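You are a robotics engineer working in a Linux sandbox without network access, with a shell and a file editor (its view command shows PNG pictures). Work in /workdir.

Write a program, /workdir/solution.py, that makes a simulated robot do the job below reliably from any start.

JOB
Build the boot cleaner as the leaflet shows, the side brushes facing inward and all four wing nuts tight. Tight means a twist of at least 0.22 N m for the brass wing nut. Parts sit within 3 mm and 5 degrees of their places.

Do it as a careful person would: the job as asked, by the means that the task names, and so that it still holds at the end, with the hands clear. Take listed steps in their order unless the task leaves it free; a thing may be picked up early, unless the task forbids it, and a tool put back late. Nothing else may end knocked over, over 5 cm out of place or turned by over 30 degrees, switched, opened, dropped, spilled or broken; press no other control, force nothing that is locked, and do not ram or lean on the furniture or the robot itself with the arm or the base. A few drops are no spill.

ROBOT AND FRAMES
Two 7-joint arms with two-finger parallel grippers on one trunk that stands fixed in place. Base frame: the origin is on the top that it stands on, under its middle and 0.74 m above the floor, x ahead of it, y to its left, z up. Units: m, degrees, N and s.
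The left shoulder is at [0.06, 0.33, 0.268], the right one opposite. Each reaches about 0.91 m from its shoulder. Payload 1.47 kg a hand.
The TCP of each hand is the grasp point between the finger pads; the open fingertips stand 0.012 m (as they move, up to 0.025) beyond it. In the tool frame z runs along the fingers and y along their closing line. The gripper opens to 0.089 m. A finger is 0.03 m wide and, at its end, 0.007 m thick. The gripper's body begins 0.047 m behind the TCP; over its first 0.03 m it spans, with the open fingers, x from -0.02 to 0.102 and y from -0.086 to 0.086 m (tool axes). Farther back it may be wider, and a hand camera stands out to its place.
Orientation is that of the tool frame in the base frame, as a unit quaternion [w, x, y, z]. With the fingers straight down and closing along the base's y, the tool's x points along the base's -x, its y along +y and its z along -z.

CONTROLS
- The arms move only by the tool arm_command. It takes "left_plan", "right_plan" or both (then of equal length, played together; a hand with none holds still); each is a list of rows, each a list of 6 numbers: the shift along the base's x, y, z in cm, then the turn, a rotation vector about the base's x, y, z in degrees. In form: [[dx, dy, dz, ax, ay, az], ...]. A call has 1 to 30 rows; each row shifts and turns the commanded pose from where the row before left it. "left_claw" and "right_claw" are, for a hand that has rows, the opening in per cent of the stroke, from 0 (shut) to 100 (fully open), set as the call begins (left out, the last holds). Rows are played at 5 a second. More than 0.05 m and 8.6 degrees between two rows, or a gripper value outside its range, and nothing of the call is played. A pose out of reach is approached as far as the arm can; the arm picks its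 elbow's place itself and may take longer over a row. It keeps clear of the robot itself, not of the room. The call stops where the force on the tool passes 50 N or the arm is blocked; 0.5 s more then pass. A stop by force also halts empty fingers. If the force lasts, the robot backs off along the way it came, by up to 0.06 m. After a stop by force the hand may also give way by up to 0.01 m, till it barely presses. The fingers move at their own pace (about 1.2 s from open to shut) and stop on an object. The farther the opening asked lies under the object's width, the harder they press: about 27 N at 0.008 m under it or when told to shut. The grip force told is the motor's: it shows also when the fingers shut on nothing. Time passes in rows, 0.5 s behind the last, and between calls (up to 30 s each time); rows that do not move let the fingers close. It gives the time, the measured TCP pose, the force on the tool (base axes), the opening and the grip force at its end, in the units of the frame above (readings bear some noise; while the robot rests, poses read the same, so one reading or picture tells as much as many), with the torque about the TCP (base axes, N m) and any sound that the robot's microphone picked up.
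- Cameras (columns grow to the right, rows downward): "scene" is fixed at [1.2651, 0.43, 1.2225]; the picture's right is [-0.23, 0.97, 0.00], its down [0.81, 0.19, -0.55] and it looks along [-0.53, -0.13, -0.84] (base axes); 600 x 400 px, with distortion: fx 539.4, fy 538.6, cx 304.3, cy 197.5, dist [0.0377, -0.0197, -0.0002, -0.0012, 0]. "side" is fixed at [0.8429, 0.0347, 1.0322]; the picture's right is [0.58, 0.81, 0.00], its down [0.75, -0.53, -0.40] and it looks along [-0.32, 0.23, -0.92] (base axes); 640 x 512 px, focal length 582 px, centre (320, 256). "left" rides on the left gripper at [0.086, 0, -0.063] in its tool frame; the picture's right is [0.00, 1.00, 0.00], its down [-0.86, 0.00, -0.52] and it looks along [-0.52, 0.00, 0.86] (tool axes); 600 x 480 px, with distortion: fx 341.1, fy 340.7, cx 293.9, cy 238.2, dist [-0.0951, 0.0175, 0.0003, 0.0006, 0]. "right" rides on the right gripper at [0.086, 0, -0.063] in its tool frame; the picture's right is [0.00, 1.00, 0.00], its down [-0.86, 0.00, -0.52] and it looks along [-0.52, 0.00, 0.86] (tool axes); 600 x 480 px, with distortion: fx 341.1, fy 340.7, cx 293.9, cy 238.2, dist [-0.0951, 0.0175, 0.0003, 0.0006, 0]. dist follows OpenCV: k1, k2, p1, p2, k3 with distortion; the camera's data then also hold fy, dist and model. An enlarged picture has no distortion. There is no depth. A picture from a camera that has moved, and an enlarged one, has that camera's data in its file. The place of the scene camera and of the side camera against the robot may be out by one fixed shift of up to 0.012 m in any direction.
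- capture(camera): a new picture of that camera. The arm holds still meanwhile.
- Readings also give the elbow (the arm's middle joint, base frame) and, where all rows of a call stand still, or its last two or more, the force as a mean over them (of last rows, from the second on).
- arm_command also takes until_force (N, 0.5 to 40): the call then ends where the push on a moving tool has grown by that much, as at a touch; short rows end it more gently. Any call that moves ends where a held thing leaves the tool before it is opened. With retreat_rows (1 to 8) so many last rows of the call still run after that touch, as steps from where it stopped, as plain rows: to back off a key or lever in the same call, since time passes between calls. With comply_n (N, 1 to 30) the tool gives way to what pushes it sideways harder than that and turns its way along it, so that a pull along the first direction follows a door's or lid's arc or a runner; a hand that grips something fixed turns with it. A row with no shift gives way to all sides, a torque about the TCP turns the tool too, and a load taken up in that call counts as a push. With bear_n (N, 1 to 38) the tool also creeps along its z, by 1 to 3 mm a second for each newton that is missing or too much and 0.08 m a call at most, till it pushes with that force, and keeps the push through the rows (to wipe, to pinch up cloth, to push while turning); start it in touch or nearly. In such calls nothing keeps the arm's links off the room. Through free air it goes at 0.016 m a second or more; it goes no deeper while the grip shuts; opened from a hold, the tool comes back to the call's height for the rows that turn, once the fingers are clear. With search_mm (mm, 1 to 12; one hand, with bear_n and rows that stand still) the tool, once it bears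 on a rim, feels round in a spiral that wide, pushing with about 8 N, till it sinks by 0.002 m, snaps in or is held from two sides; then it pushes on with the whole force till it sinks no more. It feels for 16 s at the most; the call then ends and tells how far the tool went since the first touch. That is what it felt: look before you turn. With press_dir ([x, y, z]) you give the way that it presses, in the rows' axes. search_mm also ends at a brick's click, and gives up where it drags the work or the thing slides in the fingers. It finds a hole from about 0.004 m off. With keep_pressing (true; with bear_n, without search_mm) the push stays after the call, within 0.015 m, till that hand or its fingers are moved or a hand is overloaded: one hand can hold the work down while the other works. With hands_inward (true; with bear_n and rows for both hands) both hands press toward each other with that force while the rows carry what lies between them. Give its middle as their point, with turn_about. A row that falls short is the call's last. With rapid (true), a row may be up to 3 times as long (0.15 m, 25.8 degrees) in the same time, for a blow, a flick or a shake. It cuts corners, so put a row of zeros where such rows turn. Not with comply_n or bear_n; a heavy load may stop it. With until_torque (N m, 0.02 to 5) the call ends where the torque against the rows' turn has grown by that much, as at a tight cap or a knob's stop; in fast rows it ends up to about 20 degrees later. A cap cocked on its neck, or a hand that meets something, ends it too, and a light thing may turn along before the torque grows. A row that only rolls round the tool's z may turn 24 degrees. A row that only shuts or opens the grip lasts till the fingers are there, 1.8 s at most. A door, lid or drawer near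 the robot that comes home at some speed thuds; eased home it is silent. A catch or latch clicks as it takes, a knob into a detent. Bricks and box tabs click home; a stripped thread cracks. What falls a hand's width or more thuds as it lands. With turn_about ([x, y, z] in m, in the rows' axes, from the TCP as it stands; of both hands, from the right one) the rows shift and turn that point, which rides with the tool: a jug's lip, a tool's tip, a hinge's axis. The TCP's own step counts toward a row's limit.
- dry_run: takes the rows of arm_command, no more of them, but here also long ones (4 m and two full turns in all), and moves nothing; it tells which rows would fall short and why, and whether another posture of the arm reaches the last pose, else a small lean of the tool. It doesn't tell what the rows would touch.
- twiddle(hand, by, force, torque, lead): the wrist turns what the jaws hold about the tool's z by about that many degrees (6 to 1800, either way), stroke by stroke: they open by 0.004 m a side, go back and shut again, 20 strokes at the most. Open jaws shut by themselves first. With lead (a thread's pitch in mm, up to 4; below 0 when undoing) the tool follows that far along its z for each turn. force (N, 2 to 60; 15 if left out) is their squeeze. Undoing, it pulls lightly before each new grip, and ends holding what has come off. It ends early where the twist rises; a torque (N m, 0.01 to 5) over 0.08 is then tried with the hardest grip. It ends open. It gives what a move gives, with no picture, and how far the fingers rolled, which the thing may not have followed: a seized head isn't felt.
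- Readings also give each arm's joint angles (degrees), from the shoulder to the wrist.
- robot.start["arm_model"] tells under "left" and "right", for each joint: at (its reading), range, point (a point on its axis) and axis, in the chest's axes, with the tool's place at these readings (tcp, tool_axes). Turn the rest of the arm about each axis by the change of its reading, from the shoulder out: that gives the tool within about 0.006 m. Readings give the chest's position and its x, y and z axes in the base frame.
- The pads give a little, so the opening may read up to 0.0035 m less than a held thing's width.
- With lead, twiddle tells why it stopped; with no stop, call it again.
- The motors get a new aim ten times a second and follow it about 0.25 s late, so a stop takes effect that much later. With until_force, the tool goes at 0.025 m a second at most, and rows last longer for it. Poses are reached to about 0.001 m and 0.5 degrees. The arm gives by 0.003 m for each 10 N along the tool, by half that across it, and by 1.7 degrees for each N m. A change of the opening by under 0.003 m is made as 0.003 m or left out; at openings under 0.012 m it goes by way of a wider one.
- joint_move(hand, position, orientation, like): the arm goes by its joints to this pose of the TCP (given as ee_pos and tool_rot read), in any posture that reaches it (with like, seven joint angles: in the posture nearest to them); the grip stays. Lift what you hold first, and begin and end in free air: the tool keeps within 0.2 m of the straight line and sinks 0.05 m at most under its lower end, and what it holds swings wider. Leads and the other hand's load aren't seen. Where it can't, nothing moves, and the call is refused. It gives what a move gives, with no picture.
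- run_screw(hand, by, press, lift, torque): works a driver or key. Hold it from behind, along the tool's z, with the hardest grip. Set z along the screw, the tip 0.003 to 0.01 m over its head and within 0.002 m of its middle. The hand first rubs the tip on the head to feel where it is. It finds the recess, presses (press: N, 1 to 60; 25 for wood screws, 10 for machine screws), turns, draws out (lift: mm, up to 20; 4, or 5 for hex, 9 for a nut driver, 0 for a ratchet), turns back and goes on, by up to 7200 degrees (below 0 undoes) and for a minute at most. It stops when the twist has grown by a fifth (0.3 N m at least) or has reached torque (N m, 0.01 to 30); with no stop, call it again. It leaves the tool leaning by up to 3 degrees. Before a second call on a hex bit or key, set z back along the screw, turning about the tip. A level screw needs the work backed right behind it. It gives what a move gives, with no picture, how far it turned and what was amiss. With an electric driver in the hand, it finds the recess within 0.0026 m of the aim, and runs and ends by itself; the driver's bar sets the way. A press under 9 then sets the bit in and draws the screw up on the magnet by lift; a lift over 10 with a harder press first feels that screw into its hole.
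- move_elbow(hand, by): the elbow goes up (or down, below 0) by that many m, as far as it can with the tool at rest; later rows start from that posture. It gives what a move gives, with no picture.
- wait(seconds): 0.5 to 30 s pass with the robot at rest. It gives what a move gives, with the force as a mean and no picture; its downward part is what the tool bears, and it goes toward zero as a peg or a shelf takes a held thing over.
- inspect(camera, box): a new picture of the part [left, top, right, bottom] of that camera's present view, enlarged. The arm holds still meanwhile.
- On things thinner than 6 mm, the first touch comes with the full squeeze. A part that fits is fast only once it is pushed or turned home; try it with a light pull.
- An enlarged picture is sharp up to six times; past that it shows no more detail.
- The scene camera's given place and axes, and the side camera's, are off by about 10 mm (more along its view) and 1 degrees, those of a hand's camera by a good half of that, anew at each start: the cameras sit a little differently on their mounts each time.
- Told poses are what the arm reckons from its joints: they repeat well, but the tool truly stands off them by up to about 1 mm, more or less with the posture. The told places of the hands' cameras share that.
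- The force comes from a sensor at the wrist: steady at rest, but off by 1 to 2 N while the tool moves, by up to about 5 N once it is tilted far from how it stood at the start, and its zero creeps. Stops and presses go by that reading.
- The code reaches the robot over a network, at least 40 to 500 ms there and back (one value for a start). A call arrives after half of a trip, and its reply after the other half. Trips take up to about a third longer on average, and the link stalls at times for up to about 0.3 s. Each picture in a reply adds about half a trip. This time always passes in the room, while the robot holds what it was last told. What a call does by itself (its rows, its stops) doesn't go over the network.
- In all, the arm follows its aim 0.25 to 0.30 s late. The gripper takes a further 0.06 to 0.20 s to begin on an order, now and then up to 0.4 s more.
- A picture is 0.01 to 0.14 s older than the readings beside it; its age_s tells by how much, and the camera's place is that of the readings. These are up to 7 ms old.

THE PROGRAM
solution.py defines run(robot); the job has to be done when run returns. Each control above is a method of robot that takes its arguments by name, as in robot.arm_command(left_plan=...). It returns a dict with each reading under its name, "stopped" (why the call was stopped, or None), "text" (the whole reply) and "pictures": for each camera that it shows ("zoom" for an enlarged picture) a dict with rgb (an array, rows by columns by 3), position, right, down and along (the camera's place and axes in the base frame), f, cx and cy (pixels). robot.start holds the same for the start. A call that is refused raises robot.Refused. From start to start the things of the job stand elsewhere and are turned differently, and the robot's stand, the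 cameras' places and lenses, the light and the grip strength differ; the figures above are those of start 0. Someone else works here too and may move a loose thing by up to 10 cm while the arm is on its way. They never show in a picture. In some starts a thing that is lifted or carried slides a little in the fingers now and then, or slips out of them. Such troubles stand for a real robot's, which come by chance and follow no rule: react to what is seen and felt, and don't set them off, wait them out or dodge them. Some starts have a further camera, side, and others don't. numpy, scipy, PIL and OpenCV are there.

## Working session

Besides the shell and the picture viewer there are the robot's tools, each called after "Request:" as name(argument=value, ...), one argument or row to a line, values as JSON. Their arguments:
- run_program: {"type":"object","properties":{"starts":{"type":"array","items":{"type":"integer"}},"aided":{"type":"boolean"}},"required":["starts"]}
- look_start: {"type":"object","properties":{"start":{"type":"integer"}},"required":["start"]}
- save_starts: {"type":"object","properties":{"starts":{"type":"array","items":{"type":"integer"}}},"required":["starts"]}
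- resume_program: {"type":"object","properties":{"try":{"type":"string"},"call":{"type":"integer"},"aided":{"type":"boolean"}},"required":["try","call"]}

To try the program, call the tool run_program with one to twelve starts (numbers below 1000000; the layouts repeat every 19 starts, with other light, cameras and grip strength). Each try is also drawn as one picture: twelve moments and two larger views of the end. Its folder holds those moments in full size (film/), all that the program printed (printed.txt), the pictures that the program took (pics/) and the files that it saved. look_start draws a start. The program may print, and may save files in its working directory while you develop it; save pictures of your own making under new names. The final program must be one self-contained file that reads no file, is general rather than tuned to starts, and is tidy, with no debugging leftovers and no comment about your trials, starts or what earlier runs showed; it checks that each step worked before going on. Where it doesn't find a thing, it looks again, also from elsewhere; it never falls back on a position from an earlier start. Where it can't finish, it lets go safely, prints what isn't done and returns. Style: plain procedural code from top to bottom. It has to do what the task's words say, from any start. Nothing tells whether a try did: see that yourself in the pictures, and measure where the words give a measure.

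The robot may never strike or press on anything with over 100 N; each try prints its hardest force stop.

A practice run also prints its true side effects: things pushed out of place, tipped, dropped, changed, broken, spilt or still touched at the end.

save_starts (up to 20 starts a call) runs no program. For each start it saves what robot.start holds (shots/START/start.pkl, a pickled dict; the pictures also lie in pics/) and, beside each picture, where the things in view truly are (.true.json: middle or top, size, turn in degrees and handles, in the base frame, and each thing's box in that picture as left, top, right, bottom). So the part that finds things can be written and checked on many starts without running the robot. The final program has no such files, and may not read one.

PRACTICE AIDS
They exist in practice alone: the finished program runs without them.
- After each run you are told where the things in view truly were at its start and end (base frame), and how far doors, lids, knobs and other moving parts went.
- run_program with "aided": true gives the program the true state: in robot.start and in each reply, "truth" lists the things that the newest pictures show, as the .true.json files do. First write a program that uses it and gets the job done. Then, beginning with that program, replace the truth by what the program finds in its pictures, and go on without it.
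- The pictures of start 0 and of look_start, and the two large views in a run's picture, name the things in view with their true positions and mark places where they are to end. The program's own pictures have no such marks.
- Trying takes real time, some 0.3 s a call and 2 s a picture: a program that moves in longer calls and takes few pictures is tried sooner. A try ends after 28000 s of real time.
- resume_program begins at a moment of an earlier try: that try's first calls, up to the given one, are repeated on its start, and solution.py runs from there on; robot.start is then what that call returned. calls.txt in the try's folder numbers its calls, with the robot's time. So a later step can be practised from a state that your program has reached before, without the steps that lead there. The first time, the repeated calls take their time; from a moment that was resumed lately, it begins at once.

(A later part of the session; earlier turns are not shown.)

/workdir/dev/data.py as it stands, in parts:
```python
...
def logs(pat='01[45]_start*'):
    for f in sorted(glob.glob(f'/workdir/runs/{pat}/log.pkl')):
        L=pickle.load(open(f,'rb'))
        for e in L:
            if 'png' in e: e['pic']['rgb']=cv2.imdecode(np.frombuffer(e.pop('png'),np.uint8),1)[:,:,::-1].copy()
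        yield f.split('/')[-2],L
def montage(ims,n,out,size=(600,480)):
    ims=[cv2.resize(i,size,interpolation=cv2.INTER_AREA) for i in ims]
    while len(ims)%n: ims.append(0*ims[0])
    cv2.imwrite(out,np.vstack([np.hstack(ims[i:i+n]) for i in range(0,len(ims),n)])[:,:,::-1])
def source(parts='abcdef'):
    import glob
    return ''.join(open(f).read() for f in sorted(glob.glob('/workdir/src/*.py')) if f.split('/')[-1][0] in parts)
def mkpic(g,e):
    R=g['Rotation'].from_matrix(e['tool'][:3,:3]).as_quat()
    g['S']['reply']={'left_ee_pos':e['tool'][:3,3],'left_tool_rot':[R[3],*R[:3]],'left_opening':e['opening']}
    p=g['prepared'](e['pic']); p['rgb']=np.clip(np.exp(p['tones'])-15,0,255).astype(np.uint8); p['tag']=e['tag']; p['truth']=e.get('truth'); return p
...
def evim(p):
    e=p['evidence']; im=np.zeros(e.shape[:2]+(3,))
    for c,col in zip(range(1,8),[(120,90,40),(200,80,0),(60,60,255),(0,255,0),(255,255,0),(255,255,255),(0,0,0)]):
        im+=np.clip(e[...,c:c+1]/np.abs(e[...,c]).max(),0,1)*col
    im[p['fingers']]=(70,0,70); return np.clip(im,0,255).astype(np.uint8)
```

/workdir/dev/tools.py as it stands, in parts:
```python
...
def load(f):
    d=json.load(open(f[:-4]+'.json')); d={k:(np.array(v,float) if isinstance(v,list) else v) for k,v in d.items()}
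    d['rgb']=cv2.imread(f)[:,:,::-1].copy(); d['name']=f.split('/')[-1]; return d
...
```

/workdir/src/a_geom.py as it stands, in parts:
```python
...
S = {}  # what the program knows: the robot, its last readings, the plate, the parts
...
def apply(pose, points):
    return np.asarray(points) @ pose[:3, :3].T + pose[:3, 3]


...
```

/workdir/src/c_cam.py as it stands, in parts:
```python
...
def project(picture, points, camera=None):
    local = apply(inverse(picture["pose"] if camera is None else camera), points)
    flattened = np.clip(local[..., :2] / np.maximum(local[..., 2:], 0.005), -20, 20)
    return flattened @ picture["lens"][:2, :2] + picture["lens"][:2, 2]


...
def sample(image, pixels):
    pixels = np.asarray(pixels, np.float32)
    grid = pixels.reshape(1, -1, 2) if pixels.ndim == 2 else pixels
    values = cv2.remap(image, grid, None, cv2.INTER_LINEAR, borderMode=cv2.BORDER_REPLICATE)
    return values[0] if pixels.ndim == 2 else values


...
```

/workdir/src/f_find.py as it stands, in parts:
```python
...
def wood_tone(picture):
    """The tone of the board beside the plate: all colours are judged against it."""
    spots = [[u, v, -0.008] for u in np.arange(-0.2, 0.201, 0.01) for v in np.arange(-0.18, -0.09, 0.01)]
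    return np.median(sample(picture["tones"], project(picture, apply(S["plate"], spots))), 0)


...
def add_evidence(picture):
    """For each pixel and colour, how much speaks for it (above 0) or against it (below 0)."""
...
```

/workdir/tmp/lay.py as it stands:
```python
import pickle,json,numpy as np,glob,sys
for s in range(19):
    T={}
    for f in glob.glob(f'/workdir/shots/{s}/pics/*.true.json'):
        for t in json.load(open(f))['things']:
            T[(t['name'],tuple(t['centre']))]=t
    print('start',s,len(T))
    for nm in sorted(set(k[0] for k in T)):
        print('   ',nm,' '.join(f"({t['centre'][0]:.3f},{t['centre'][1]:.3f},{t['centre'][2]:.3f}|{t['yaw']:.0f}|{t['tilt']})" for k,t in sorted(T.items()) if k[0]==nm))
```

View /workdir/start0/pics/000_scene.png

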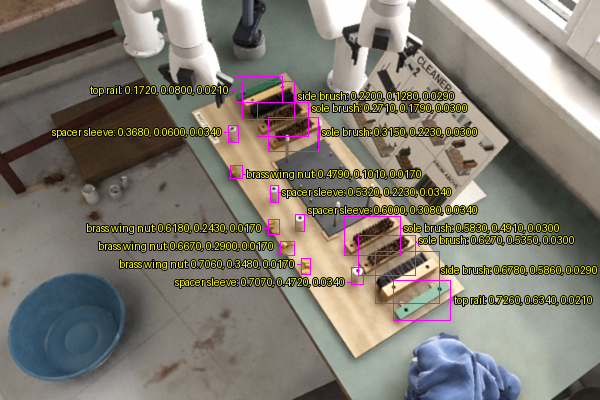

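```bash
cd /workdir && for r in 009 011 012 013; do echo "=== $r"; diff <(cat dev/base.py) runs/${r}_start2/solution.py | grep '^>' | cut -c3-; cut -c1-220 runs/${r}_start2/printed.txt | tail -32; done
```

```text
=== 009
def run(robot):
    S['robot']=robot; note(robot.start)
    go([0.35,-0.25,0.33],down(180),h='right')
    go([0.48,0.36,0.30],down(150)); go([0.53,0.35,0.25],down(-45),claw=50); elbow()
    zp=0.017
    print('SLEEVE'); pick([0.58,0.215,0.021],down(-45,30),0.022,0.04); put(B(-.118,-.05,zp+0.012),down(-45,30),0.022,0.03,0.11,0.21)
    print('SLEEVE2'); pick([0.609,0.26,0.021],down(-45,30),0.022,0.04); put(B(-.118,.05,zp+0.012),down(-45,30),0.022,0.03,0.11,0.21)
    print('SIDE'); pick([0.291,0.128,0.014],down(-45),0.052,0.068); put(B(-.118+.014,0,zp+0.05+0.005),down(-44.9),0.052,0.066,0.06)
    print('RAIL'); pick([0.243,0.08,0.0165],down(-45),0.024,0.04); put(B(-.118,0,zp+0.09+0.0005),down(-44.9),0.024,0.034,0.02)
    go(B(-.1,0,0.25),down(-45)); snap()
    print('NUT'); a=np.array([np.cos(np.radians(75)),np.sin(np.radians(75)),0])
    pick(np.array([0.535,0.144,0.011])+a*0.0075,down(-105),0.04,0.056,0.1)
    q=B(-.25,-.03,0.12); go(q,down(-105)); go(q,down(45)); elbow(); R=down(45,68)
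    go(q,R); show('tilted'); snap(); robot.capture(camera='scene'); robot.capture(camera='side')
    go(B(-.25,-.03,0.05),R); show('low'); r=go(B(-.25,-.03,0.02),R,until_force=3); show('touch'); extra(r); snap(); robot.capture(camera='scene')
    grip(0.056); snap(); q=S['left'][0]; go(q+[0,0,.06],R); go(q+[0,0,.08],down(45)); snap(); show('end')
RAIL
  elbow 1.2 None [29.8, -30.2, 23.1, 152.9, 14.0, 56.1, -2.7] [ 0.      0.0005 -0.0002] []
at 110.3 [0.243  0.08   0.0421] [26.1, -7.8, 29.5, 161.4, 9.3, 25.6, 2.3] F [0.6, -0.1, 0.3] M [0.02, 0.09, 0.0] 0.0403 0.1
grip 111.9 [0.243  0.08   0.0421] [26.1, -7.8, 29.5, 161.4, 9.3, 25.6, 2.3] F [0.7, 0.0, 0.4] M [0.0, 0.07, 0.0] 0.0239 22.1
lifted 114.0 [0.2435 0.0807 0.0916] [28.7, -18.8, 26.8, 159.4, 13.9, 38.3, -1.4] F [0.1, -0.1, -0.8] M [0.02, 0.02, 0.0] 0.0239 22.1
  elbow 1.0 None [12.0, -12.0, -2.2, 136.2, -0.5, 55.9, -34.6] [-0.0005 -0.0006  0.0001] []
   settle [[0.5, 0.7, -24.7], [-0.2, 0.8, -24.3], [-0.1, -0.3, -24.1]]
above 122.3 [0.4481 0.2639 0.1565] [11.9, -8.9, -2.3, 139.2, -0.4, 49.8, -34.8] F [0.3, -0.3, -0.3] M [0.05, 0.05, 0.0] 0.0239 22.0
stopped stopped in row 1 (left hand): the force on the tool changed by as much as was asked; the commanded pose now lies on the row's line, as far along as the tool got
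down 124.4 [0.4485 0.2639 0.1405] [11.9, -7.2, -2.2, 140.4, -0.3, 46.9, -34.9] F [0.4, 0.0, -0.4] M [0.03, 0.07, 0.0] 0.0239 22.7
  rest [0.0005 0.0003 0.0081]
stopped stopped in row 1 (left hand): the force on the tool changed by as much as was asked; the commanded pose now lies on the row's line, as far along as the tool got
down 125.8 [0.4484 0.2641 0.1353] [11.9, -6.6, -2.2, 140.8, -0.3, 45.9, -34.9] F [-0.6, 0.0, 1.1] M [0.07, 0.09, 0.0] 0.0239 22.5
  rest [0.0004 0.0005 0.0029]
stopped stopped in row 1 (left hand): the force on the tool changed by as much as was asked; the commanded pose now lies on the row's line, as far along as the tool got
down 127.0 [0.4484 0.2641 0.1353] [11.8, -6.6, -2.2, 140.8, -0.2, 45.9, -35.0] F [0.0, -0.3, 1.1] M [0.06, 0.1, -0.02] 0.0239 22.7
  rest [0.0004 0.0005 0.0029]
open 128.1 [0.4484 0.2641 0.1352] [11.8, -6.6, -2.2, 140.8, -0.2, 45.9, -34.9] F [0.4, -0.3, 0.4] M [0.04, 0.06, 0.0] 0.0344 0.2
NUT
  elbow 1.0 None [17.1, 16.9, 3.6, 118.0, -1.8, 45.0, -83.3] [ 0.0003  0.0008 -0.0001] []
at 140.7 [0.5364 0.1522 0.0349] [17.1, 24.3, 3.5, 119.8, -2.9, 35.8, -82.5] F [0.3, -0.3, 0.5] M [0.04, 0.05, 0.0] 0.0564 0.1
grip 142.8 [0.5362 0.1523 0.0348] [17.1, 24.3, 3.5, 119.8, -2.9, 35.8, -82.5] F [0.5, -0.3, 0.5] M [0.05, 0.08, 0.0] 0.0403 27.1
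lifted 145.7 [0.5363 0.1513 0.0832] [16.6, 18.6, 4.2, 118.7, -2.3, 42.6, -82.8] F [0.4, -0.3, 0.2] M [0.05, 0.07, 0.0] 0.0403 27.8
  elbow 1.0 None [5.7, -11.1, 24.1, 147.5, 7.0, 43.0, 69.2] [ 0.      0.0004 -0.0015] []
tilted 156.7 [0.3759 0.1496 0.1186] [9.3, 20.6, 56.2, 140.3, -72.0, 92.8, 158.9] F [-0.2, 0.3, -0.1] M [-0.03, 0.03, -0.01] 0.0403 27.9
stopped stopped in row 2 (left hand): the force on the tool passed its limit at 62 N (the readings are from after the stop); the commanded pose is now the measured one
low 158.8 [0.3806 0.1538 0.0677] [17.3, 33.6, 46.9, 136.4, -77.6, 98.2, 165.9] F [0.6, 0.5, 0.3] M [-0.08, 0.08, 0.01] 0.0403 27.6
stopped stopped in row 1 (left hand): the force on the tool changed by as much as was asked; the commanded pose now lies on the row's line, as far along as the tool got
touch 160.0 [0.3806 0.1529 0.0678] [17.1, 33.2, 47.0, 136.6, -77.6, 97.5, 166.0] F [0.3, -0.1, 1.2] M [-0.05, 0.09, 0.03] 0.0403 27.3
   > stops so far: 1, the hardest at 62 N
   > stopped in row 1 (left hand): the force on the tool changed by as much as was asked; the commanded pose now lies on the row's line, as far along as the tool got
end 165.8 [0.3796 0.1525 0.1469] [9.7, -14.1, 19.3, 145.2, 5.8, 48.4, 69.6] F [0.2, -0.2, 0.4] M [0.03, 0.04, -0.01] 0.0561 0.1
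=== 011

def run(robot):
    S['robot']=robot; r=note(robot.wait(seconds=0.5)); S['left']=pose(); show('start')
    for k in range(3):
        r=note(robot.twiddle(hand='left',by=1800,force=15,torque=0.3,lead=1.25)); show('tw'); extra(r); print(list(r.keys()))
        r2=robot.capture(camera='left'); print([t for t in r2.get('truth',[]) if 'nut' in t['name'] and t['centre'][2]>0.1])
        if r['stopped'] or pose()[0][2]<0.1495: break
    S['left']=pose()
    grip(0.031); show('grip')
    for k in range(6):
        r=note(robot.arm_command(left_plan=[[0,0,0,0,0,-3]]*2,until_torque=0.4)); show('turn'); extra(r)
        if r['left_moment'][2]>0.4: break
    r2=robot.capture(camera='left'); print([t for t in r2.get('truth',[]) if 'nut' in t['name'] and t['centre'][2]>0.1])
    grip(0.056)
start 192.9 [0.4823 0.2266 0.1412] [2.7, 0.1, 11.0, 132.1, 0.2, 47.7, -121.3] F [0.5, 0.0, 0.3] M [0.01, 0.08, 0.0] 0.0496 0.0
tw 262.7 [0.4833 0.228  0.1417] [5.6, 0.5, 7.9, 131.5, 0.2, 48.4, -151.0] F [0.4, -0.4, 0.4] M [0.06, 0.06, 0.0] 0.0143 0.0
   > fingers rolled: 930.0
   > strokes: 8
['stopped', 'text', 'time_s', 'left_ee_pos', 'left_tool_rot', 'left_ft_force', 'left_mean force', 'left_moment', 'left_opening', 'left_gripper_force', 'left_joint angles', 'left_elbow', 'right_ee_pos', 'right_tool_rot', 
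[]
grip 264.3 [0.4832 0.228  0.1416] [5.6, 0.5, 7.9, 131.5, 0.2, 48.4, -151.0] F [0.4, -0.2, 0.1] M [0.04, 0.06, 0.0] 0.0313 0.1
turn 265.5 [0.4833 0.228  0.1415] [5.6, 0.5, 7.9, 131.5, 0.1, 48.4, -156.8] F [0.5, -0.3, 0.1] M [0.05, 0.08, 0.0] 0.0313 0.0
turn 266.6 [0.4833 0.228  0.1415] [5.6, 0.5, 8.0, 131.5, 0.0, 48.4, -162.8] F [0.5, -0.3, 0.1] M [0.05, 0.08, 0.0] 0.0313 0.1
turn 267.7 [0.4829 0.228  0.1414] [5.6, 0.5, 8.0, 131.6, 0.0, 48.4, -168.5] F [0.4, -0.4, 0.2] M [0.05, 0.08, 0.0] 0.0313 0.0
turn 268.8 [0.4831 0.228  0.1413] [5.5, 0.5, 8.0, 131.6, -0.1, 48.4, -174.8] F [0.5, -0.4, 0.2] M [0.06, 0.07, 0.01] 0.0313 0.1
turn 271.9 [0.4829 0.2276 0.1416] [-71.6, 39.7, 93.3, 128.8, -45.9, 63.3, -146.7] F [0.0, -0.4, 0.8] M [0.04, 0.03, 0.0] 0.0313 0.1
turn 273.0 [0.483  0.228  0.1416] [-71.5, 41.0, 93.6, 128.7, -47.1, 64.1, -151.7] F [0.5, -0.4, 0.4] M [0.06, 0.08, 0.0] 0.0313 0.1
[]
=== 012

def nuts(r):
    return [t for t in r['truth'] if 'nut' in t['name']]
def near(r,P):
    return min(nuts(r),key=lambda t:np.hypot(*(np.array(t['centre'][:2])-P[:2])))
def tcp_for(C,R,x,d,w=0.04):
    return np.array(C)-R[:,0]*x-R[:,2]*(tip(w)-d)
def flip(c,yaw,spot,t1,t2,x,d):
    robot=S['robot']
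    a=np.radians(yaw-90); A=np.array([np.cos(a),np.sin(a),0])
    C=np.array([c[0],c[1],0.009+0.0083])+A*0.0074
    R=down(yaw-90,t1); p=tcp_for(C,R,x,d)
    p0,R0=S['left']; go([p0[0],p0[1],0.2],R0); go([p[0],p[1],0.2],R,claw=pct(0.056)); elbow(); go(p+[0,0,0.03],R); snap()
    r=go(p,R,until_force=6); show('at'); grip(0.031); show('grip')
    go(p+[0,0,0.03],R,step=0.008); snap(); go([p[0],p[1],0.17],R)
    R2=down(45,t2); lean=np.radians(90-(t2-t1))
    C2=np.array(spot)+[0,0,0.018*np.cos(lean)+0.0083*np.sin(lean)]
    q=tcp_for(C2,R2,x,d)
    go([q[0],q[1],0.17],down(45)); elbow(); go([q[0],q[1],0.14],R2); show('tilted'); go(q+[0,0,0.04],R2,until_force=8)
    r=go(q-[0,0,0.003],R2,until_force=3); show('touch'); print(' rest',pose()[0]-q); snap(); robot.capture(camera='scene')
    grip(0.056); snap(); p=S['left'][0]; go(p+[0,0,.05],R2); go([spot[0],spot[1],0.12],down(45)); r=robot.capture(camera='left')
    t=near(r,spot); print('flipped',t); return t
def top(t):
    yaw=t['yaw']+90; yaw=az(t['centre'])+(yaw-az(t['centre'])+90)%180-90
    R=down(yaw); C=np.array([*t['centre'][:2],0.009+0.018]); p=tcp_for(C,R,0,0.009)
    go(p+[0,0,0.05],R); settle(p,R); q=S['left'][0]; go([q[0],q[1],p[2]],R,until_force=6); show('at'); grip(0.031); show('grip')
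    go(p+[0,0,0.03],R,step=0.008); pic=snap(); go([p[0],p[1],0.2],R)
def run(robot):
    S['robot']=robot; r=note(robot.wait(seconds=0.5)); S['left']=pose()
    t=flip([0.535,0.144],165,B(0.02,-0.16,0.009),0,68,-0.007,0.006)
    if t['tilt']>10: return
    top(t)
    R=down(75); p=tcp_for(B(-.118,-.05,0.127+0.018),R,0,0.009)
    go([p[0],p[1],0.2],R); elbow(); go(p+[0,0,0.004],R); settle(p,R); show('above')
    if S['r']['left_opening']<0.035: return
    q=S['left'][0]; r=go([q[0],q[1],p[2]-0.008],R,until_force=4); show('down'); print(' rest',pose()[0]-p)
    r=note(robot.arm_command(left_plan=[[0,0,0,0,0,-22.5]]*8,bear_n=4,until_torque=0.2)); show('turn'); print(' rest',pose()[0]-p); extra(r)
    Z=[[0]*6]
    for k in range(11):
        r=note(robot.arm_command(left_plan=Z*3+[[0,0,0,0,0,22.5]]*8,left_claw=pct(0.054))); show('back')
        r=note(robot.arm_command(left_plan=Z*3+[[0,0,-0.0625/8,0,0,-22.5]]*8,left_claw=pct(0.031),until_torque=0.15)); show('turn'); print(' rest',pose()[0]-p); extra(r)
        if r['stopped']: break
    pic=snap(); zoom('left',pic,B(-.118,-.05,0.12),70)
    for j in range(3):
        r=note(robot.arm_command(left_plan=Z*3+[[0,0,0,0,0,22.5]]*8,left_claw=pct(0.054))); show('back'); grip(0.031)
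        for k in range(18):
            r=note(robot.arm_command(left_plan=[[0,0,-0.0625/18,0,0,-10]])); show('step'); extra(r)
            if r['left_moment'][2]>0.35: break
        if r['left_moment'][2]>0.35: break
    r=note(robot.wait(seconds=1)); show('wait')
    grip(0.056); pic=snap(); zoom('left',pic,B(-.118,-.05,0.12),70)
    r=note(robot.arm_command(left_plan=[[0,0,3,0,0,0]]*2))
back 239.5 [0.483  0.2286 0.1466] [6.3, -0.3, 7.2, 131.5, 0.1, 48.9, 88.7] F [0.6, -0.4, 0.3] M [0.06, 0.09, 0.0] 0.0539 0.0
turn 243.5 [0.4829 0.2281 0.146 ] [6.9, -0.5, 6.7, 131.9, -0.2, 48.3, -90.9] F [-0.5, -0.2, 1.0] M [0.03, 0.04, 0.03] 0.04 22.7
 rest [-0.00052415 -0.00022232 -0.01383647]
back 246.8 [0.483  0.2282 0.1459] [6.3, -0.3, 7.1, 131.8, 0.4, 48.5, 88.5] F [0.7, -0.4, 0.2] M [0.05, 0.1, 0.0] 0.0539 0.1
turn 250.4 [0.483  0.2281 0.1454] [6.9, -0.3, 6.6, 131.9, -0.2, 48.2, -91.2] F [0.9, -0.2, 0.3] M [0.05, 0.12, -0.01] 0.04 27.7
 rest [-0.00042415 -0.00022232 -0.01443647]
back 254.0 [0.4836 0.228  0.1451] [6.5, -0.1, 7.0, 131.7, 0.1, 48.4, 88.8] F [0.6, -0.5, 0.2] M [0.06, 0.09, 0.0] 0.0539 0.0
turn 257.9 [0.483  0.2284 0.1444] [7.0, -0.3, 6.5, 132.1, -0.1, 48.0, -91.5] F [0.2, -0.4, 0.5] M [0.07, 0.07, 0.02] 0.04 22.4
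 rest [-4.24146546e-04  7.76793854e-05 -1.54364654e-02]
back 261.3 [0.4825 0.2287 0.1442] [6.6, -0.2, 6.8, 132.0, 0.2, 48.3, 88.7] F [0.4, -0.3, 0.1] M [0.04, 0.06, 0.0] 0.0539 0.1
turn 265.1 [0.4832 0.2279 0.1436] [6.9, -0.2, 6.7, 132.1, -0.2, 47.8, -90.6] F [0.1, -0.1, 0.6] M [0.06, 0.09, -0.08] 0.04 28.2
 rest [-0.00022415 -0.00042232 -0.01623647]
   > stopped in row 11 (left hand): the torque grew by the amount asked; the commanded pose is now the measured one
back 269.0 [0.4836 0.2282 0.1433] [6.7, 0.1, 6.7, 131.8, 0.3, 48.2, 89.0] F [0.5, -0.2, 0.3] M [0.03, 0.08, 0.0] 0.0539 0.1
step 271.4 [0.4833 0.2282 0.1433] [6.7, 0.1, 6.7, 131.8, 0.3, 48.3, 79.4] F [0.3, -0.6, 0.2] M [0.05, 0.08, 0.27] 0.04 22.4
step 272.4 [0.4835 0.2284 0.1432] [6.7, 0.1, 6.7, 131.7, 0.2, 48.3, 69.2] F [0.3, -0.3, 0.2] M [0.05, 0.04, 0.26] 0.04 22.7
step 273.5 [0.4833 0.2281 0.1432] [6.7, 0.1, 6.8, 131.7, 0.1, 48.4, 59.1] F [-0.2, 0.5, 0.8] M [0.05, 0.06, 0.11] 0.0397 26.2
step 275.1 [0.4831 0.228  0.1432] [6.8, 0.1, 6.8, 131.7, 0.0, 48.5, 49.0] F [0.9, 0.0, 0.2] M [-0.01, 0.03, -0.16] 0.0375 26.2
step 276.0 [0.483  0.228  0.1433] [6.8, 0.1, 6.8, 131.7, -0.1, 48.5, 39.1] F [0.0, 0.1, 0.6] M [0.04, 0.08, -0.21] 0.0344 18.2
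step 277.6 [0.4831 0.2282 0.1434] [6.8, 0.2, 6.8, 131.5, -0.2, 48.7, 29.3] F [0.5, -0.2, 0.3] M [0.02, 0.08, 0.01] 0.0304 0.0
   > stopped in row 1 (left hand): the held thing left the tool; the commanded pose is now the measured one
step 278.5 [0.4832 0.2281 0.1436] [6.8, 0.1, 6.9, 131.6, -0.3, 48.6, 19.2] F [0.5, -0.3, 0.4] M [0.05, 0.08, 0.0] 0.0304 0.1
step 279.5 [0.4832 0.2281 0.1435] [6.8, 0.1, 6.9, 131.6, -0.4, 48.6, 9.6] F [0.4, -0.2, 0.3] M [0.03, 0.07, 0.01] 0.0304 0.1
step 280.4 [0.4833 0.2281 0.1435] [6.8, 0.1, 6.9, 131.6, -0.5, 48.5, -0.4] F [0.4, 0.0, 0.4] M [0.0, 0.07, 0.01] 0.0304 0.0
step 281.3 [0.4834 0.2281 0.1435] [6.8, 0.1, 6.9, 131.7, -0.5, 48.4, -10.4] F [0.5, -0.3, 0.4] M [0.05, 0.08, 0.01] 0.0304 0.0
step 282.2 [0.4834 0.2281 0.1435] [6.8, 0.0, 6.9, 131.8, -0.6, 48.3, -20.3] F [0.3, -0.4, 0.5] M [0.07, 0.05, 0.01] 0.0304 0.0
step 283.1 [0.4835 0.2281 0.1434] [6.8, 0.0, 6.9, 131.8, -0.6, 48.1, -30.1] F [0.4, -0.2, 0.3] M [0.03, 0.07, 0.0] 0.0304 0.1
step 284.1 [0.4822 0.2279 0.1435] [6.8, -0.2, 6.9, 132.1, -0.6, 48.0, -40.2] F [0.6, -0.2, 0.3] M [0.03, 0.09, 0.0] 0.0304 0.0
step 285.0 [0.4831 0.2281 0.1434] [6.8, -0.1, 6.9, 132.1, -0.6, 47.9, -50.3] F [0.8, 0.1, 0.2] M [0.04, 0.07, 0.04] 0.0316 2.6
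step 286.6 [0.4831 0.2282 0.1433] [6.8, -0.2, 6.9, 132.2, -0.6, 47.8, -60.2] F [0.2, -0.2, 0.6] M [0.03, 0.03, 0.17] 0.0341 15.1
step 287.5 [0.4831 0.2282 0.1433] [6.8, -0.2, 6.8, 132.2, -0.5, 47.7, -69.7] F [0.2, -0.5, 0.6] M [0.02, 0.04, 0.41] 0.0341 14.7
wait 289.2 [0.4831 0.2282 0.1433] [6.8, -0.2, 6.8, 132.2, -0.5, 47.7, -70.0] F [0.2, -0.2, 0.6] M [0.04, 0.07, 0.2] 0.0341 15.2
=== 013

def nut():
    r2=S['robot'].capture(camera='left'); t=[t for t in r2.get('truth',[]) if 'nut' in t['name'] and t['centre'][2]>0.1]; print('   ',t); return t
def run(robot):
    S['robot']=robot; r=note(robot.wait(seconds=0.5)); S['left']=pose(); show('start')
    t=nut()
    if not t: return
    yaw=t[0]['yaw']; yaw=40+(yaw-40+90)%180-90; R=down(yaw)
    p=B(-.118,-.05,0.116+0.004+0.025)
    go(p+[0,0,0.04],R,claw=pct(0.03)); settle(p,R); q=S['left'][0]; go([q[0],q[1],p[2]],R,until_force=5); show('at'); grip(0.007); show('grip'); nut()
    for k in range(24):
        r=note(robot.arm_command(left_plan=[[0,0,0,0,0,-4]])); m1=r['left_moment'][2]; extra(r)
        r=note(robot.wait(seconds=1.5)); print(k,'yaw',round(split(pose()[1])[1],1),'M',m1,r['left_moment'][2],r['left_opening'],r['left_gripper_force'],r['left_ft_force'])
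        if k%2: nut()
        if r['left_moment'][2]>1.2: break
    grip(0.03); pic=snap(); zoom('left',pic,B(-.118,-.05,0.12),70)
    r=note(robot.arm_command(left_plan=[[0,0,3,0,0,0]]*2))
3 yaw 107.2 M 0.13 0.03 0.0167 27.5 [1.1, -0.7, 0.4]
    [{'name': 'brass wing nut', 'centre': [0.482, 0.228, 0.126], 'size': [0.04, 0.017, 0.021], 'yaw': 123.0, 'tilt': 0, 'foot_top_z': [0.116, 0.137]}]
4 yaw 102.9 M 0.1 0.06 0.0167 27.9 [0.6, 0.4, 0.5]
5 yaw 99.2 M 0.37 0.2 0.0167 27.9 [0.4, 0.3, 0.7]
    [{'name': 'brass wing nut', 'centre': [0.482, 0.228, 0.126], 'size': [0.04, 0.017, 0.021], 'yaw': 122.0, 'tilt': 0, 'foot_top_z': [0.116, 0.137]}]
6 yaw 95.5 M 0.45 0.33 0.0167 28.5 [0.2, 0.1, 0.5]
7 yaw 91.3 M 0.5 0.16 0.017 28.3 [0.5, -0.4, 0.2]
    [{'name': 'brass wing nut', 'centre': [0.482, 0.228, 0.126], 'size': [0.04, 0.017, 0.021], 'yaw': 115.0, 'tilt': 0, 'foot_top_z': [0.116, 0.137]}]
8 yaw 87.7 M 0.43 0.35 0.017 28.1 [0.4, 0.4, 0.7]
9 yaw 83.5 M 0.51 0.28 0.017 27.5 [0.2, -0.6, 0.7]
    [{'name': 'brass wing nut', 'centre': [0.482, 0.228, 0.126], 'size': [0.04, 0.017, 0.021], 'yaw': 107.0, 'tilt': 0, 'foot_top_z': [0.116, 0.137]}]
10 yaw 79.9 M 0.79 0.44 0.017 27.9 [0.3, -0.3, 0.3]
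11 yaw 75.9 M 0.82 0.61 0.017 28.1 [0.0, -0.2, 0.6]
    [{'name': 'brass wing nut', 'centre': [0.482, 0.228, 0.126], 'size': [0.04, 0.017, 0.021], 'yaw': 100.0, 'tilt': 0, 'foot_top_z': [0.116, 0.137]}]
12 yaw 71.8 M 0.78 0.64 0.0177 27.8 [-0.1, 3.4, 0.8]
13 yaw 68.1 M 0.94 0.67 0.0177 28.0 [0.2, 3.5, 0.8]
    [{'name': 'brass wing nut', 'centre': [0.482, 0.228, 0.126], 'size': [0.04, 0.017, 0.021], 'yaw': 92.0, 'tilt': 0, 'foot_top_z': [0.116, 0.137]}]
14 yaw 64.1 M 0.92 0.64 0.0177 28.1 [0.0, 4.3, 0.4]
15 yaw 60.3 M 1.16 0.63 0.0177 27.9 [0.4, 2.9, 0.2]
    [{'name': 'brass wing nut', 'centre': [0.482, 0.228, 0.126], 'size': [0.04, 0.017, 0.021], 'yaw': 84.0, 'tilt': 0, 'foot_top_z': [0.116, 0.137]}]
16 yaw 56.5 M 1.15 0.81 0.0177 27.5 [0.2, 4.6, 0.8]
17 yaw 52.7 M 1.16 0.9 0.0183 27.4 [0.0, 2.5, 0.4]
    [{'name': 'brass wing nut', 'centre': [0.482, 0.228, 0.126], 'size': [0.04, 0.017, 0.021], 'yaw': 78.0, 'tilt': 0, 'foot_top_z': [0.116, 0.137]}]
18 yaw 48.8 M 1.23 0.92 0.0195 27.6 [-0.3, 2.5, 0.8]
19 yaw 44.7 M 1.14 0.97 0.0205 27.0 [0.6, -0.8, 0.6]
    [{'name': 'brass wing nut', 'centre': [0.482, 0.228, 0.126], 'size': [0.04, 0.017, 0.021], 'yaw': 73.0, 'tilt': 0, 'foot_top_z': [0.116, 0.137]}]
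20 yaw 40.7 M 1.45 0.99 0.0211 26.8 [0.6, -0.4, 0.7]
21 yaw 36.7 M 1.45 1.01 0.0223 27.5 [0.8, -0.1, 0.3]
    [{'name': 'brass wing nut', 'centre': [0.482, 0.228, 0.126], 'size': [0.04, 0.017, 0.021], 'yaw': 68.0, 'tilt': 0, 'foot_top_z': [0.116, 0.137]}]
22 yaw 32.8 M 1.0 0.94 0.0229 28.3 [-2.0, 1.4, 1.0]
23 yaw 28.4 M 0.94 0.92 0.0236 27.7 [-3.5, 0.3, 1.4]
    [{'name': 'brass wing nut', 'centre': [0.482, 0.228, 0.126], 'size': [0.04, 0.017, 0.021], 'yaw': 63.0, 'tilt': 0, 'foot_top_z': [0.116, 0.137]}]
```

```bash
cd /workdir && python dev/lay.py; cat tmp/o1 tmp/o2
```

```text
0 c(0.459,0.347) a45 N(-160,-188,z17,y174,t90,r48)(39,-186,z17,y162,t90,r56)(107,-187,z17,y110,t90,r61)(175,-174,z17,y-32,t90,r65) S(-267,-138)(-36,-139)(72,-127)(264,-87) B D[-324,y0][324,y-180] R
1 c(0.530,0.347) a45 N(-148,-163,z17,y59,t90,r52)(-42,-203,z8,y-110,t90,r60)(12,-204,z9,y97,t90,r63)(62,-181,z17,y53,t90,r65) S(-326,-121)(-258,-104)(190,-110)(260,-133) B D[-324,y0][324,y-180] R
2 c(0.530,0.347) a45 N(-310,-162,z17,y-5,t90,r48)(-214,-188,z17,y-2,t90,r52)(-140,-147,z17,y120,t90,r51)(197,-142,z17,y6,t90,r71) S(-212,-135)(-58,-128)(-6,-117)(284,-87) B D[-324,y0](307,-150,y92) R
3 c(0.530,0.347) a45 N(-192,-179,z17,y128,t90,r52)(67,-171,z17,y2,t90,r64)(233,-173,z17,y158,t90,r76)(284,-159,z17,y120,t90,r79) S(-278,-138)(-81,-121)(170,-130)(247,-97) B(-267,70,y3) D[-324,y0](320,72,y-170) R
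4 c(0.459,0.347) a45 N(-317,-188,z17,y76,t90,r46)(-164,-183,z17,y-16,t90,r47)(-101,-198,z10,y-168,t78,r51)(-10,-171,z17,y133,t90,r52) S(-279,-94)(108,-125)(190,-121)(293,-89) B(-192,38,y-174) D[-324,y0][324,y-180] R
5 c(0.530,0.347) a45 N(-343,-150,z17,y154,t90,r47)(-120,-140,z20,y0,t0,r51)(-45,-209,z8,y-83,t90,r61)(10,-191,z17,y46,t90,r62) S(-180,-138)(-64,-121)(73,-138)(281,-97) B D[-324,y0][324,y-180] R
6 c(0.424,0.312) a45 N(-96,-158,z17,y88,t90,r45)(15,-192,z17,y136,t90,r53)(120,-190,z17,y104,t90,r59)(297,-114,z17,y116,t90,r66) S(-169,-121)(-16,-138)(204,-96)(250,-121) B D[-324,y0][324,y-180] R
7 c(0.530,0.347) a45 N(-268,-170,z17,y-116,t90,r50)(-151,-171,z17,y-50,t90,r53)(-66,-192,z17,y140,t90,r58)(1,-217,z11,y-172,t0,r64) S(-315,-119)(-259,-107)(113,-126)(289,-98) B D[-324,y0][324,y-180] R
8 c(0.530,0.347) a45 N(-362,-145,z17,y-43,t90,r47)(67,-193,z17,y-103,t90,r66)(134,-181,z17,y-62,t90,r69)(226,-193,z17,y60,t90,r77) S(-283,-94)(81,-133)(169,-133)(288,-88) B D[-324,y0](308,103,y179) R
9 c(0.530,0.347) a45 N(-268,-173,z17,y-107,t90,r50)(-16,-183,z17,y-82,t90,r60)(109,-191,z17,y9,t90,r68)(192,-150,z17,y159,t90,r71) S(-324,-140)(-231,-108)(187,-100)(250,-121) B D(-316,-5,y6)[324,y-180] R
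10 c(0.530,0.347) a45 N(-151,-157,z17,y-21,t90,r52)(47,-150,z17,y-33,t90,r61)(123,-186,z17,y163,t90,r69)(303,-137,z17,y-103,t90,r79) S(-305,-127)(-228,-100)(104,-109)(234,-99) B D[-324,y0][324,y-180] R
11 c(0.459,0.347) a45 N(-389,-104,z17,y175,t90,r39)(-225,-179,z17,y-180,t90,r46)(64,-158,z17,y-10,t90,r56)(161,-187,z17,y-62,t90,r65) S(-324,-133)(-114,-129)(-14,-127)(173,-101) B(-177,-58,y-8) D[-324,y0][324,y-180] R
12 c(0.530,0.347) a45 N(-317,-167,z17,y144,t90,r49)(-70,-181,z17,y49,t90,r57)(32,-204,z9,y124,t90,r65)(198,-175,z17,y168,t90,r73) S(-98,-111)(-26,-123)(91,-121)(142,-121) B(-209,-21,y-179) D[-324,y0](320,-97,y-178) R
13 c(0.530,0.347) a45 N(-367,-133,z17,y-90,t90,r45)(-136,-212,z11,y-159,t0,r57)(-14,-152,z17,y75,t90,r58)(115,-159,z17,y24,t90,r66) S(-287,-104)(-73,-139)(76,-111)(250,-121) B(-196,-44,y-172) D[-324,y0][324,y-180] R
14 c(0.459,0.347) a45 N(-382,-114,z17,y-94,t90,r39)(-297,-193,z17,y132,t90,r46)(47,-177,z17,y70,t90,r56)(361,-101,z17,y123,t90,r75) S(-259,-109)(-147,-110)(190,-121)(269,-101) B D[-324,y0][324,y-180] R
15 c(0.530,0.347) a45 N(-322,-167,z17,y177,t90,r49)(-63,-198,z10,y-166,t79,r59)(3,-161,z17,y90,t90,r59)(154,-208,z11,y-144,t0,r73) S(-318,-100)(-228,-92)(11,-109)(164,-89) B D[-324,y0](330,96,y178) R
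16 c(0.459,0.347) a45 N(-142,-166,z17,y150,t90,r46)(-40,-189,z17,y66,t90,r53)(93,-183,z17,y93,t90,r60)(184,-181,z17,y28,t90,r66) S(-324,-110)(-238,-124)(211,-102)(250,-121) B(-191,34,y172) D[-324,y0](310,-192,y-95) R
17 c(0.495,0.382) a45 N(-404,-101,z17,y-35,t90,r38)(-170,-190,z17,y-58,t90,r49)(-34,-164,z17,y-82,t90,r53)(122,-213,z8,y-52,t90,r67) S(-314,-135)(-190,-120)(167,-130)(181,-87) B D[-325,y0](321,89,y-178) R
18 c(0.459,0.347) a45 N(-226,-200,z10,y-169,t80,r48)(-162,-167,z17,y44,t90,r46)(-56,-190,z17,y-52,t90,r52)(316,-152,z17,y134,t90,r74) S(-314,-117)(-197,-101)(157,-106)(209,-109) B D[-324,y0](322,91,y-172) R
0 | D D D D | D/18 D/18 D/18 D/18 | Dp-15 D | D Dp15 | R>68 R>68 D D R>68 D R>68 D 17
1 | D D D D | D/18 D/18 Dp15 D/18 | Dp15 D | Fp29r-14 D D | R>68 Fp15 Fp-15 R>68 R>68 D D R>68 D D 24
2 | D D D D | D/18 D/18 D/18 Dp15 | D Dp30 | Fp29r-14 D D | R>68 D R>68 D Rp-30>38 D R>68 D 20
3 | D D D Rp-15>15 D | D/18 D/18 Dp15 D/18 | D D | Fp29r-14 D D | R>68 D R>68 D Fp15 R>68 D Fp30 F R>68 D 20
4 | D Dp-15/1 D D | D/18 D/18 D/18 D/18 | Dp-15 D | D Dp15 | R>68 D Fp-15 R>68 D R>68 D R>68 D 15
5 | D D D D | D/18 D/18 D/18 Dp15 | Dp15 D | Fp29r-14 D D | R>68 D F R>68 D D R>68 D 15
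6 | D D D D | D/18 D/18 D/18 Dp-15 | D D | D D | R>68 R>68 D R>68 D D R>68 D 22
7 | D D D D | D/18 D/18 Dp15 D/18 | Dp15 D | Fp29r-14 D D | R>68 D R>68 D R>68 D D 13
8 | D D D D | D/18 D/18 D/18 Dp15 | D D | Fp29r-14 D D | R>68 R>68 D Fp15 R>68 D D R>68 D 16
9 | D D D D | D/18 D/18 Dp15 D/18 | D Dp15 | Fp29r-14 D D | R>68 R>68 D R>68 D R>68 D D 16
10 | D D D D | D/18 D/18 D/18 D/18 | Dp15 D | Fp29r-14 D D | R>68 R>68 D R>68 D D Rp-30>38 D 14
11 | Dp-15 D D D | D/18 D/18 D/18 D/18 | Dp-15 D | D Dp15 | R>68 D R>68 D F R>68 D F R>68 D 17
12 | D D D D | D/18 D/18 D/18 D/18 | D Dp45 | Fp29r-14 D D | R>68 F R>68 D Rp-15>53 D D R>68 D 18
13 | D D D D | D/18 D/18 Dp15 D/18 | Dp15 D | Fp29r-14 D D | R>68 R>68 D D D R>68 D 15
14 | D D D D | D/18 D/18 D/18 D/18 | Dp-15 D | D Dp15 | R>68 D R>68 D Fp30 R>68 D R>68 D 22
15 | D D D D | D/18 D/18 D/18 D/18 | D D | Fp29r-14 D D | R>68 Fp-15 D R>68 D R>0 D F R>68 D 18
16 | D D D D | D/18 D/18 D/18 D/18 | Dp-15 Dp15 | D Dp15 | R>68 R>68 D F R>68 D D R>68 D 27
17 | D D D D | D/18 D/18 D/18 D/18 | Dp-15 D | Dp-15 Fp15r-14 D | R>68 R>68 D Fp15 R>68 D D R>68 D 16
18 | D D D D | D/18 D/18 D/18 D/18 | Dp-15 D | D Dp15 | R>68 D R>68 D Fp-15 R>68 D Fp15 R>68 D 21
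```

```bash
cd /workdir && df -h . | tail -1; du -sh runs; ls runs/014_start20 runs/014_start20/pics | head -40; head -20 runs/014_start20/calls.txt | cut -c1-200; cat runs/014_start20/pics/$(ls runs/014_start20/pics | grep json | head -1); python - <<'E'
import sys; sys.path.insert(0,'dev')
from data import *
for n,L in logs():
    e=[e for e in L if e['tag']=='survey'][1]; im=e['pic']['rgb']; w=im[130:190,150:450].reshape(-1,3)
    print(n,np.median(w,0),(w.max(1)>=250).mean().round(2), (im.max(2)>=250).mean().round(2))
E
```

```text
/dev/vda        252G  2.0G   80G   3% /
433M	runs
runs/014_start20:
calls.txt
film
film.png
log.pkl
pics
printed.txt
solution.py

runs/014_start20/pics:
000_left.json
000_left.png
000_right.json
000_right.png
000_scene.json
000_scene.png
000_side.json
000_side.png
005_left.json
005_left.png
008_left.json
008_left.png
012_left.json
012_left.png
016_left.json
016_left.png
019_left.json
019_left.png
023_left.json
023_left.png
027_left.json
027_left.png
033_left.json
033_left.png
039_left.json
039_left.png
043_left.json
043_left.png
048_left.json
048_left.png
1 3.2 s arm_command
2 4.3 s arm_command
3 6.3 s arm_command
4 6.5 s capture
5 8.2 s arm_command
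6 9.3 s move_elbow
7 9.5 s capture
8 12.5 s arm_command
9 13.6 s move_elbow
10 13.8 s capture
11 16.9 s arm_command
12 17.9 s move_elbow
13 18.1 s capture
14 21.2 s arm_command
15 22.2 s move_elbow
16 22.4 s capture
17 25.3 s arm_command
18 26.4 s move_elbow
19 26.6 s capture
20 28.8 s arm_command
{"position": [0.3843, 0.467, 0.3662], "right": [0.0007, 1.0, -0.0], "down": [0.8557, -0.0007, 0.5175], "along": [0.5175, -0.0004, -0.8557], "f": 341.1, "cx": 293.9, "cy": 238.2, "fy": 340.7, "dist": [-0.0951, 0.0175, 0.0003, 0.0006, 0], "model": "radial", "age_s": 0.025}014_start20 [229. 197. 159.] 0.04 0.03
014_start21 [225. 200. 168.] 0.04 0.03
014_start22 [204. 179. 144.] 0.0 0.0
014_start23 [208. 179. 135.] 0.0 0.0
015_start24 [255. 228. 173.] 0.8 0.23
015_start26 [170. 138. 105.] 0.0 0.0
015_start27 [173. 152. 124.] 0.0 0.0
015_start30 [178. 139. 139.] 0.0 0.0
015_start32 [164. 140. 109.] 0.0 0.0
015_start33 [178. 158. 132.] 0.0 0.0
015_start34 [213. 187. 157.] 0.0 0.0
015_start35 [242. 221. 186.] 0.26 0.03
015_start36 [199. 189. 165.] 0.0 0.0
015_start37 [228. 198. 160.] 0.09 0.07
```

```bash
cd /workdir && cat > tmp/t16.py <<'E'
import sys,time; sys.path.insert(0,'/workdir/dev')
from data import *
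exec(source()); g=globals(); np.set_printoptions(precision=2,suppress=True,linewidth=200)
cal=pickle.load(open('tmp/cal.pkl','rb')); ims=[]
for n,L in logs():
    S['mount'],S['plate']=cal[n]; pics=[mkpic(g,e) for e in L if e['tag']=='survey']; p=pics[1]
    spots = [[u, v, -0.008] for u in np.arange(-0.3, 0.301, 0.005) for v in np.arange(-0.19, -0.09, 0.005)]
    t=sample(p["tones"], project(p, apply(S["plate"], spots))); m=np.median(t,0); ok=(t.max(1)<np.log(263))&(np.abs(t-m).max(1)<0.35); a=np.median(t[ok]-t[ok][:,1:2],0)+m[1]
    print(n,np.exp(wood_tone(p))-15,np.exp(a)-15,ok.mean())
    if n[-2:] in('24','20'):
        S['wood']=a
        for p in pics[::2]: add_evidence(p); ims+=[p['rgb'],evim(p)]
montage(ims,4,'tmp/a.png',(500,400))
E
OMP_NUM_THREADS=1 python tmp/t16.py
```

```text
014_start20 [231.14 200.55 163.06] [229.02 197.93 159.81] 0.8347107438016529
014_start21 [225.1  200.7  168.16] [218.61 193.35 161.25] 0.8136363636363636
014_start22 [205.92 180.91 145.29] [201.16 176.49 141.66] 0.9057851239669421
014_start23 [210.24 180.88 136.69] [206.42 178.07 134.63] 0.9132231404958677
015_start24 [254.44 225.13 170.88] [275.55 223.29 163.36] 0.18884297520661156
015_start26 [176.56 144.27 110.63] [172.71 140.69 108.1 ] 0.9169421487603305
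015_start27 [178.75 158.29 131.44] [178.6  157.94 130.63] 0.952892561983471
015_start30 [184.39 143.4  140.48] [186.69 145.86 144.72] 0.9119834710743802
015_start32 [169.9  146.44 115.53] [168.93 145.41 114.21] 0.9367768595041323
015_start33 [178.77 159.46 133.08] [174.87 155.59 129.73] 0.9574380165289256
015_start34 [211.77 184.93 155.21] [211.41 184.93 154.95] 0.9504132231404959
015_start35 [238.83 216.84 180.61] [231.8  208.43 172.53] 0.7338842975206612
015_start36 [199.3  190.66 167.34] [198.64 189.57 166.37] 0.9524793388429752
015_start37 [230.01 201.   161.63] [229.07 198.48 158.87] 0.8173553719008264
```

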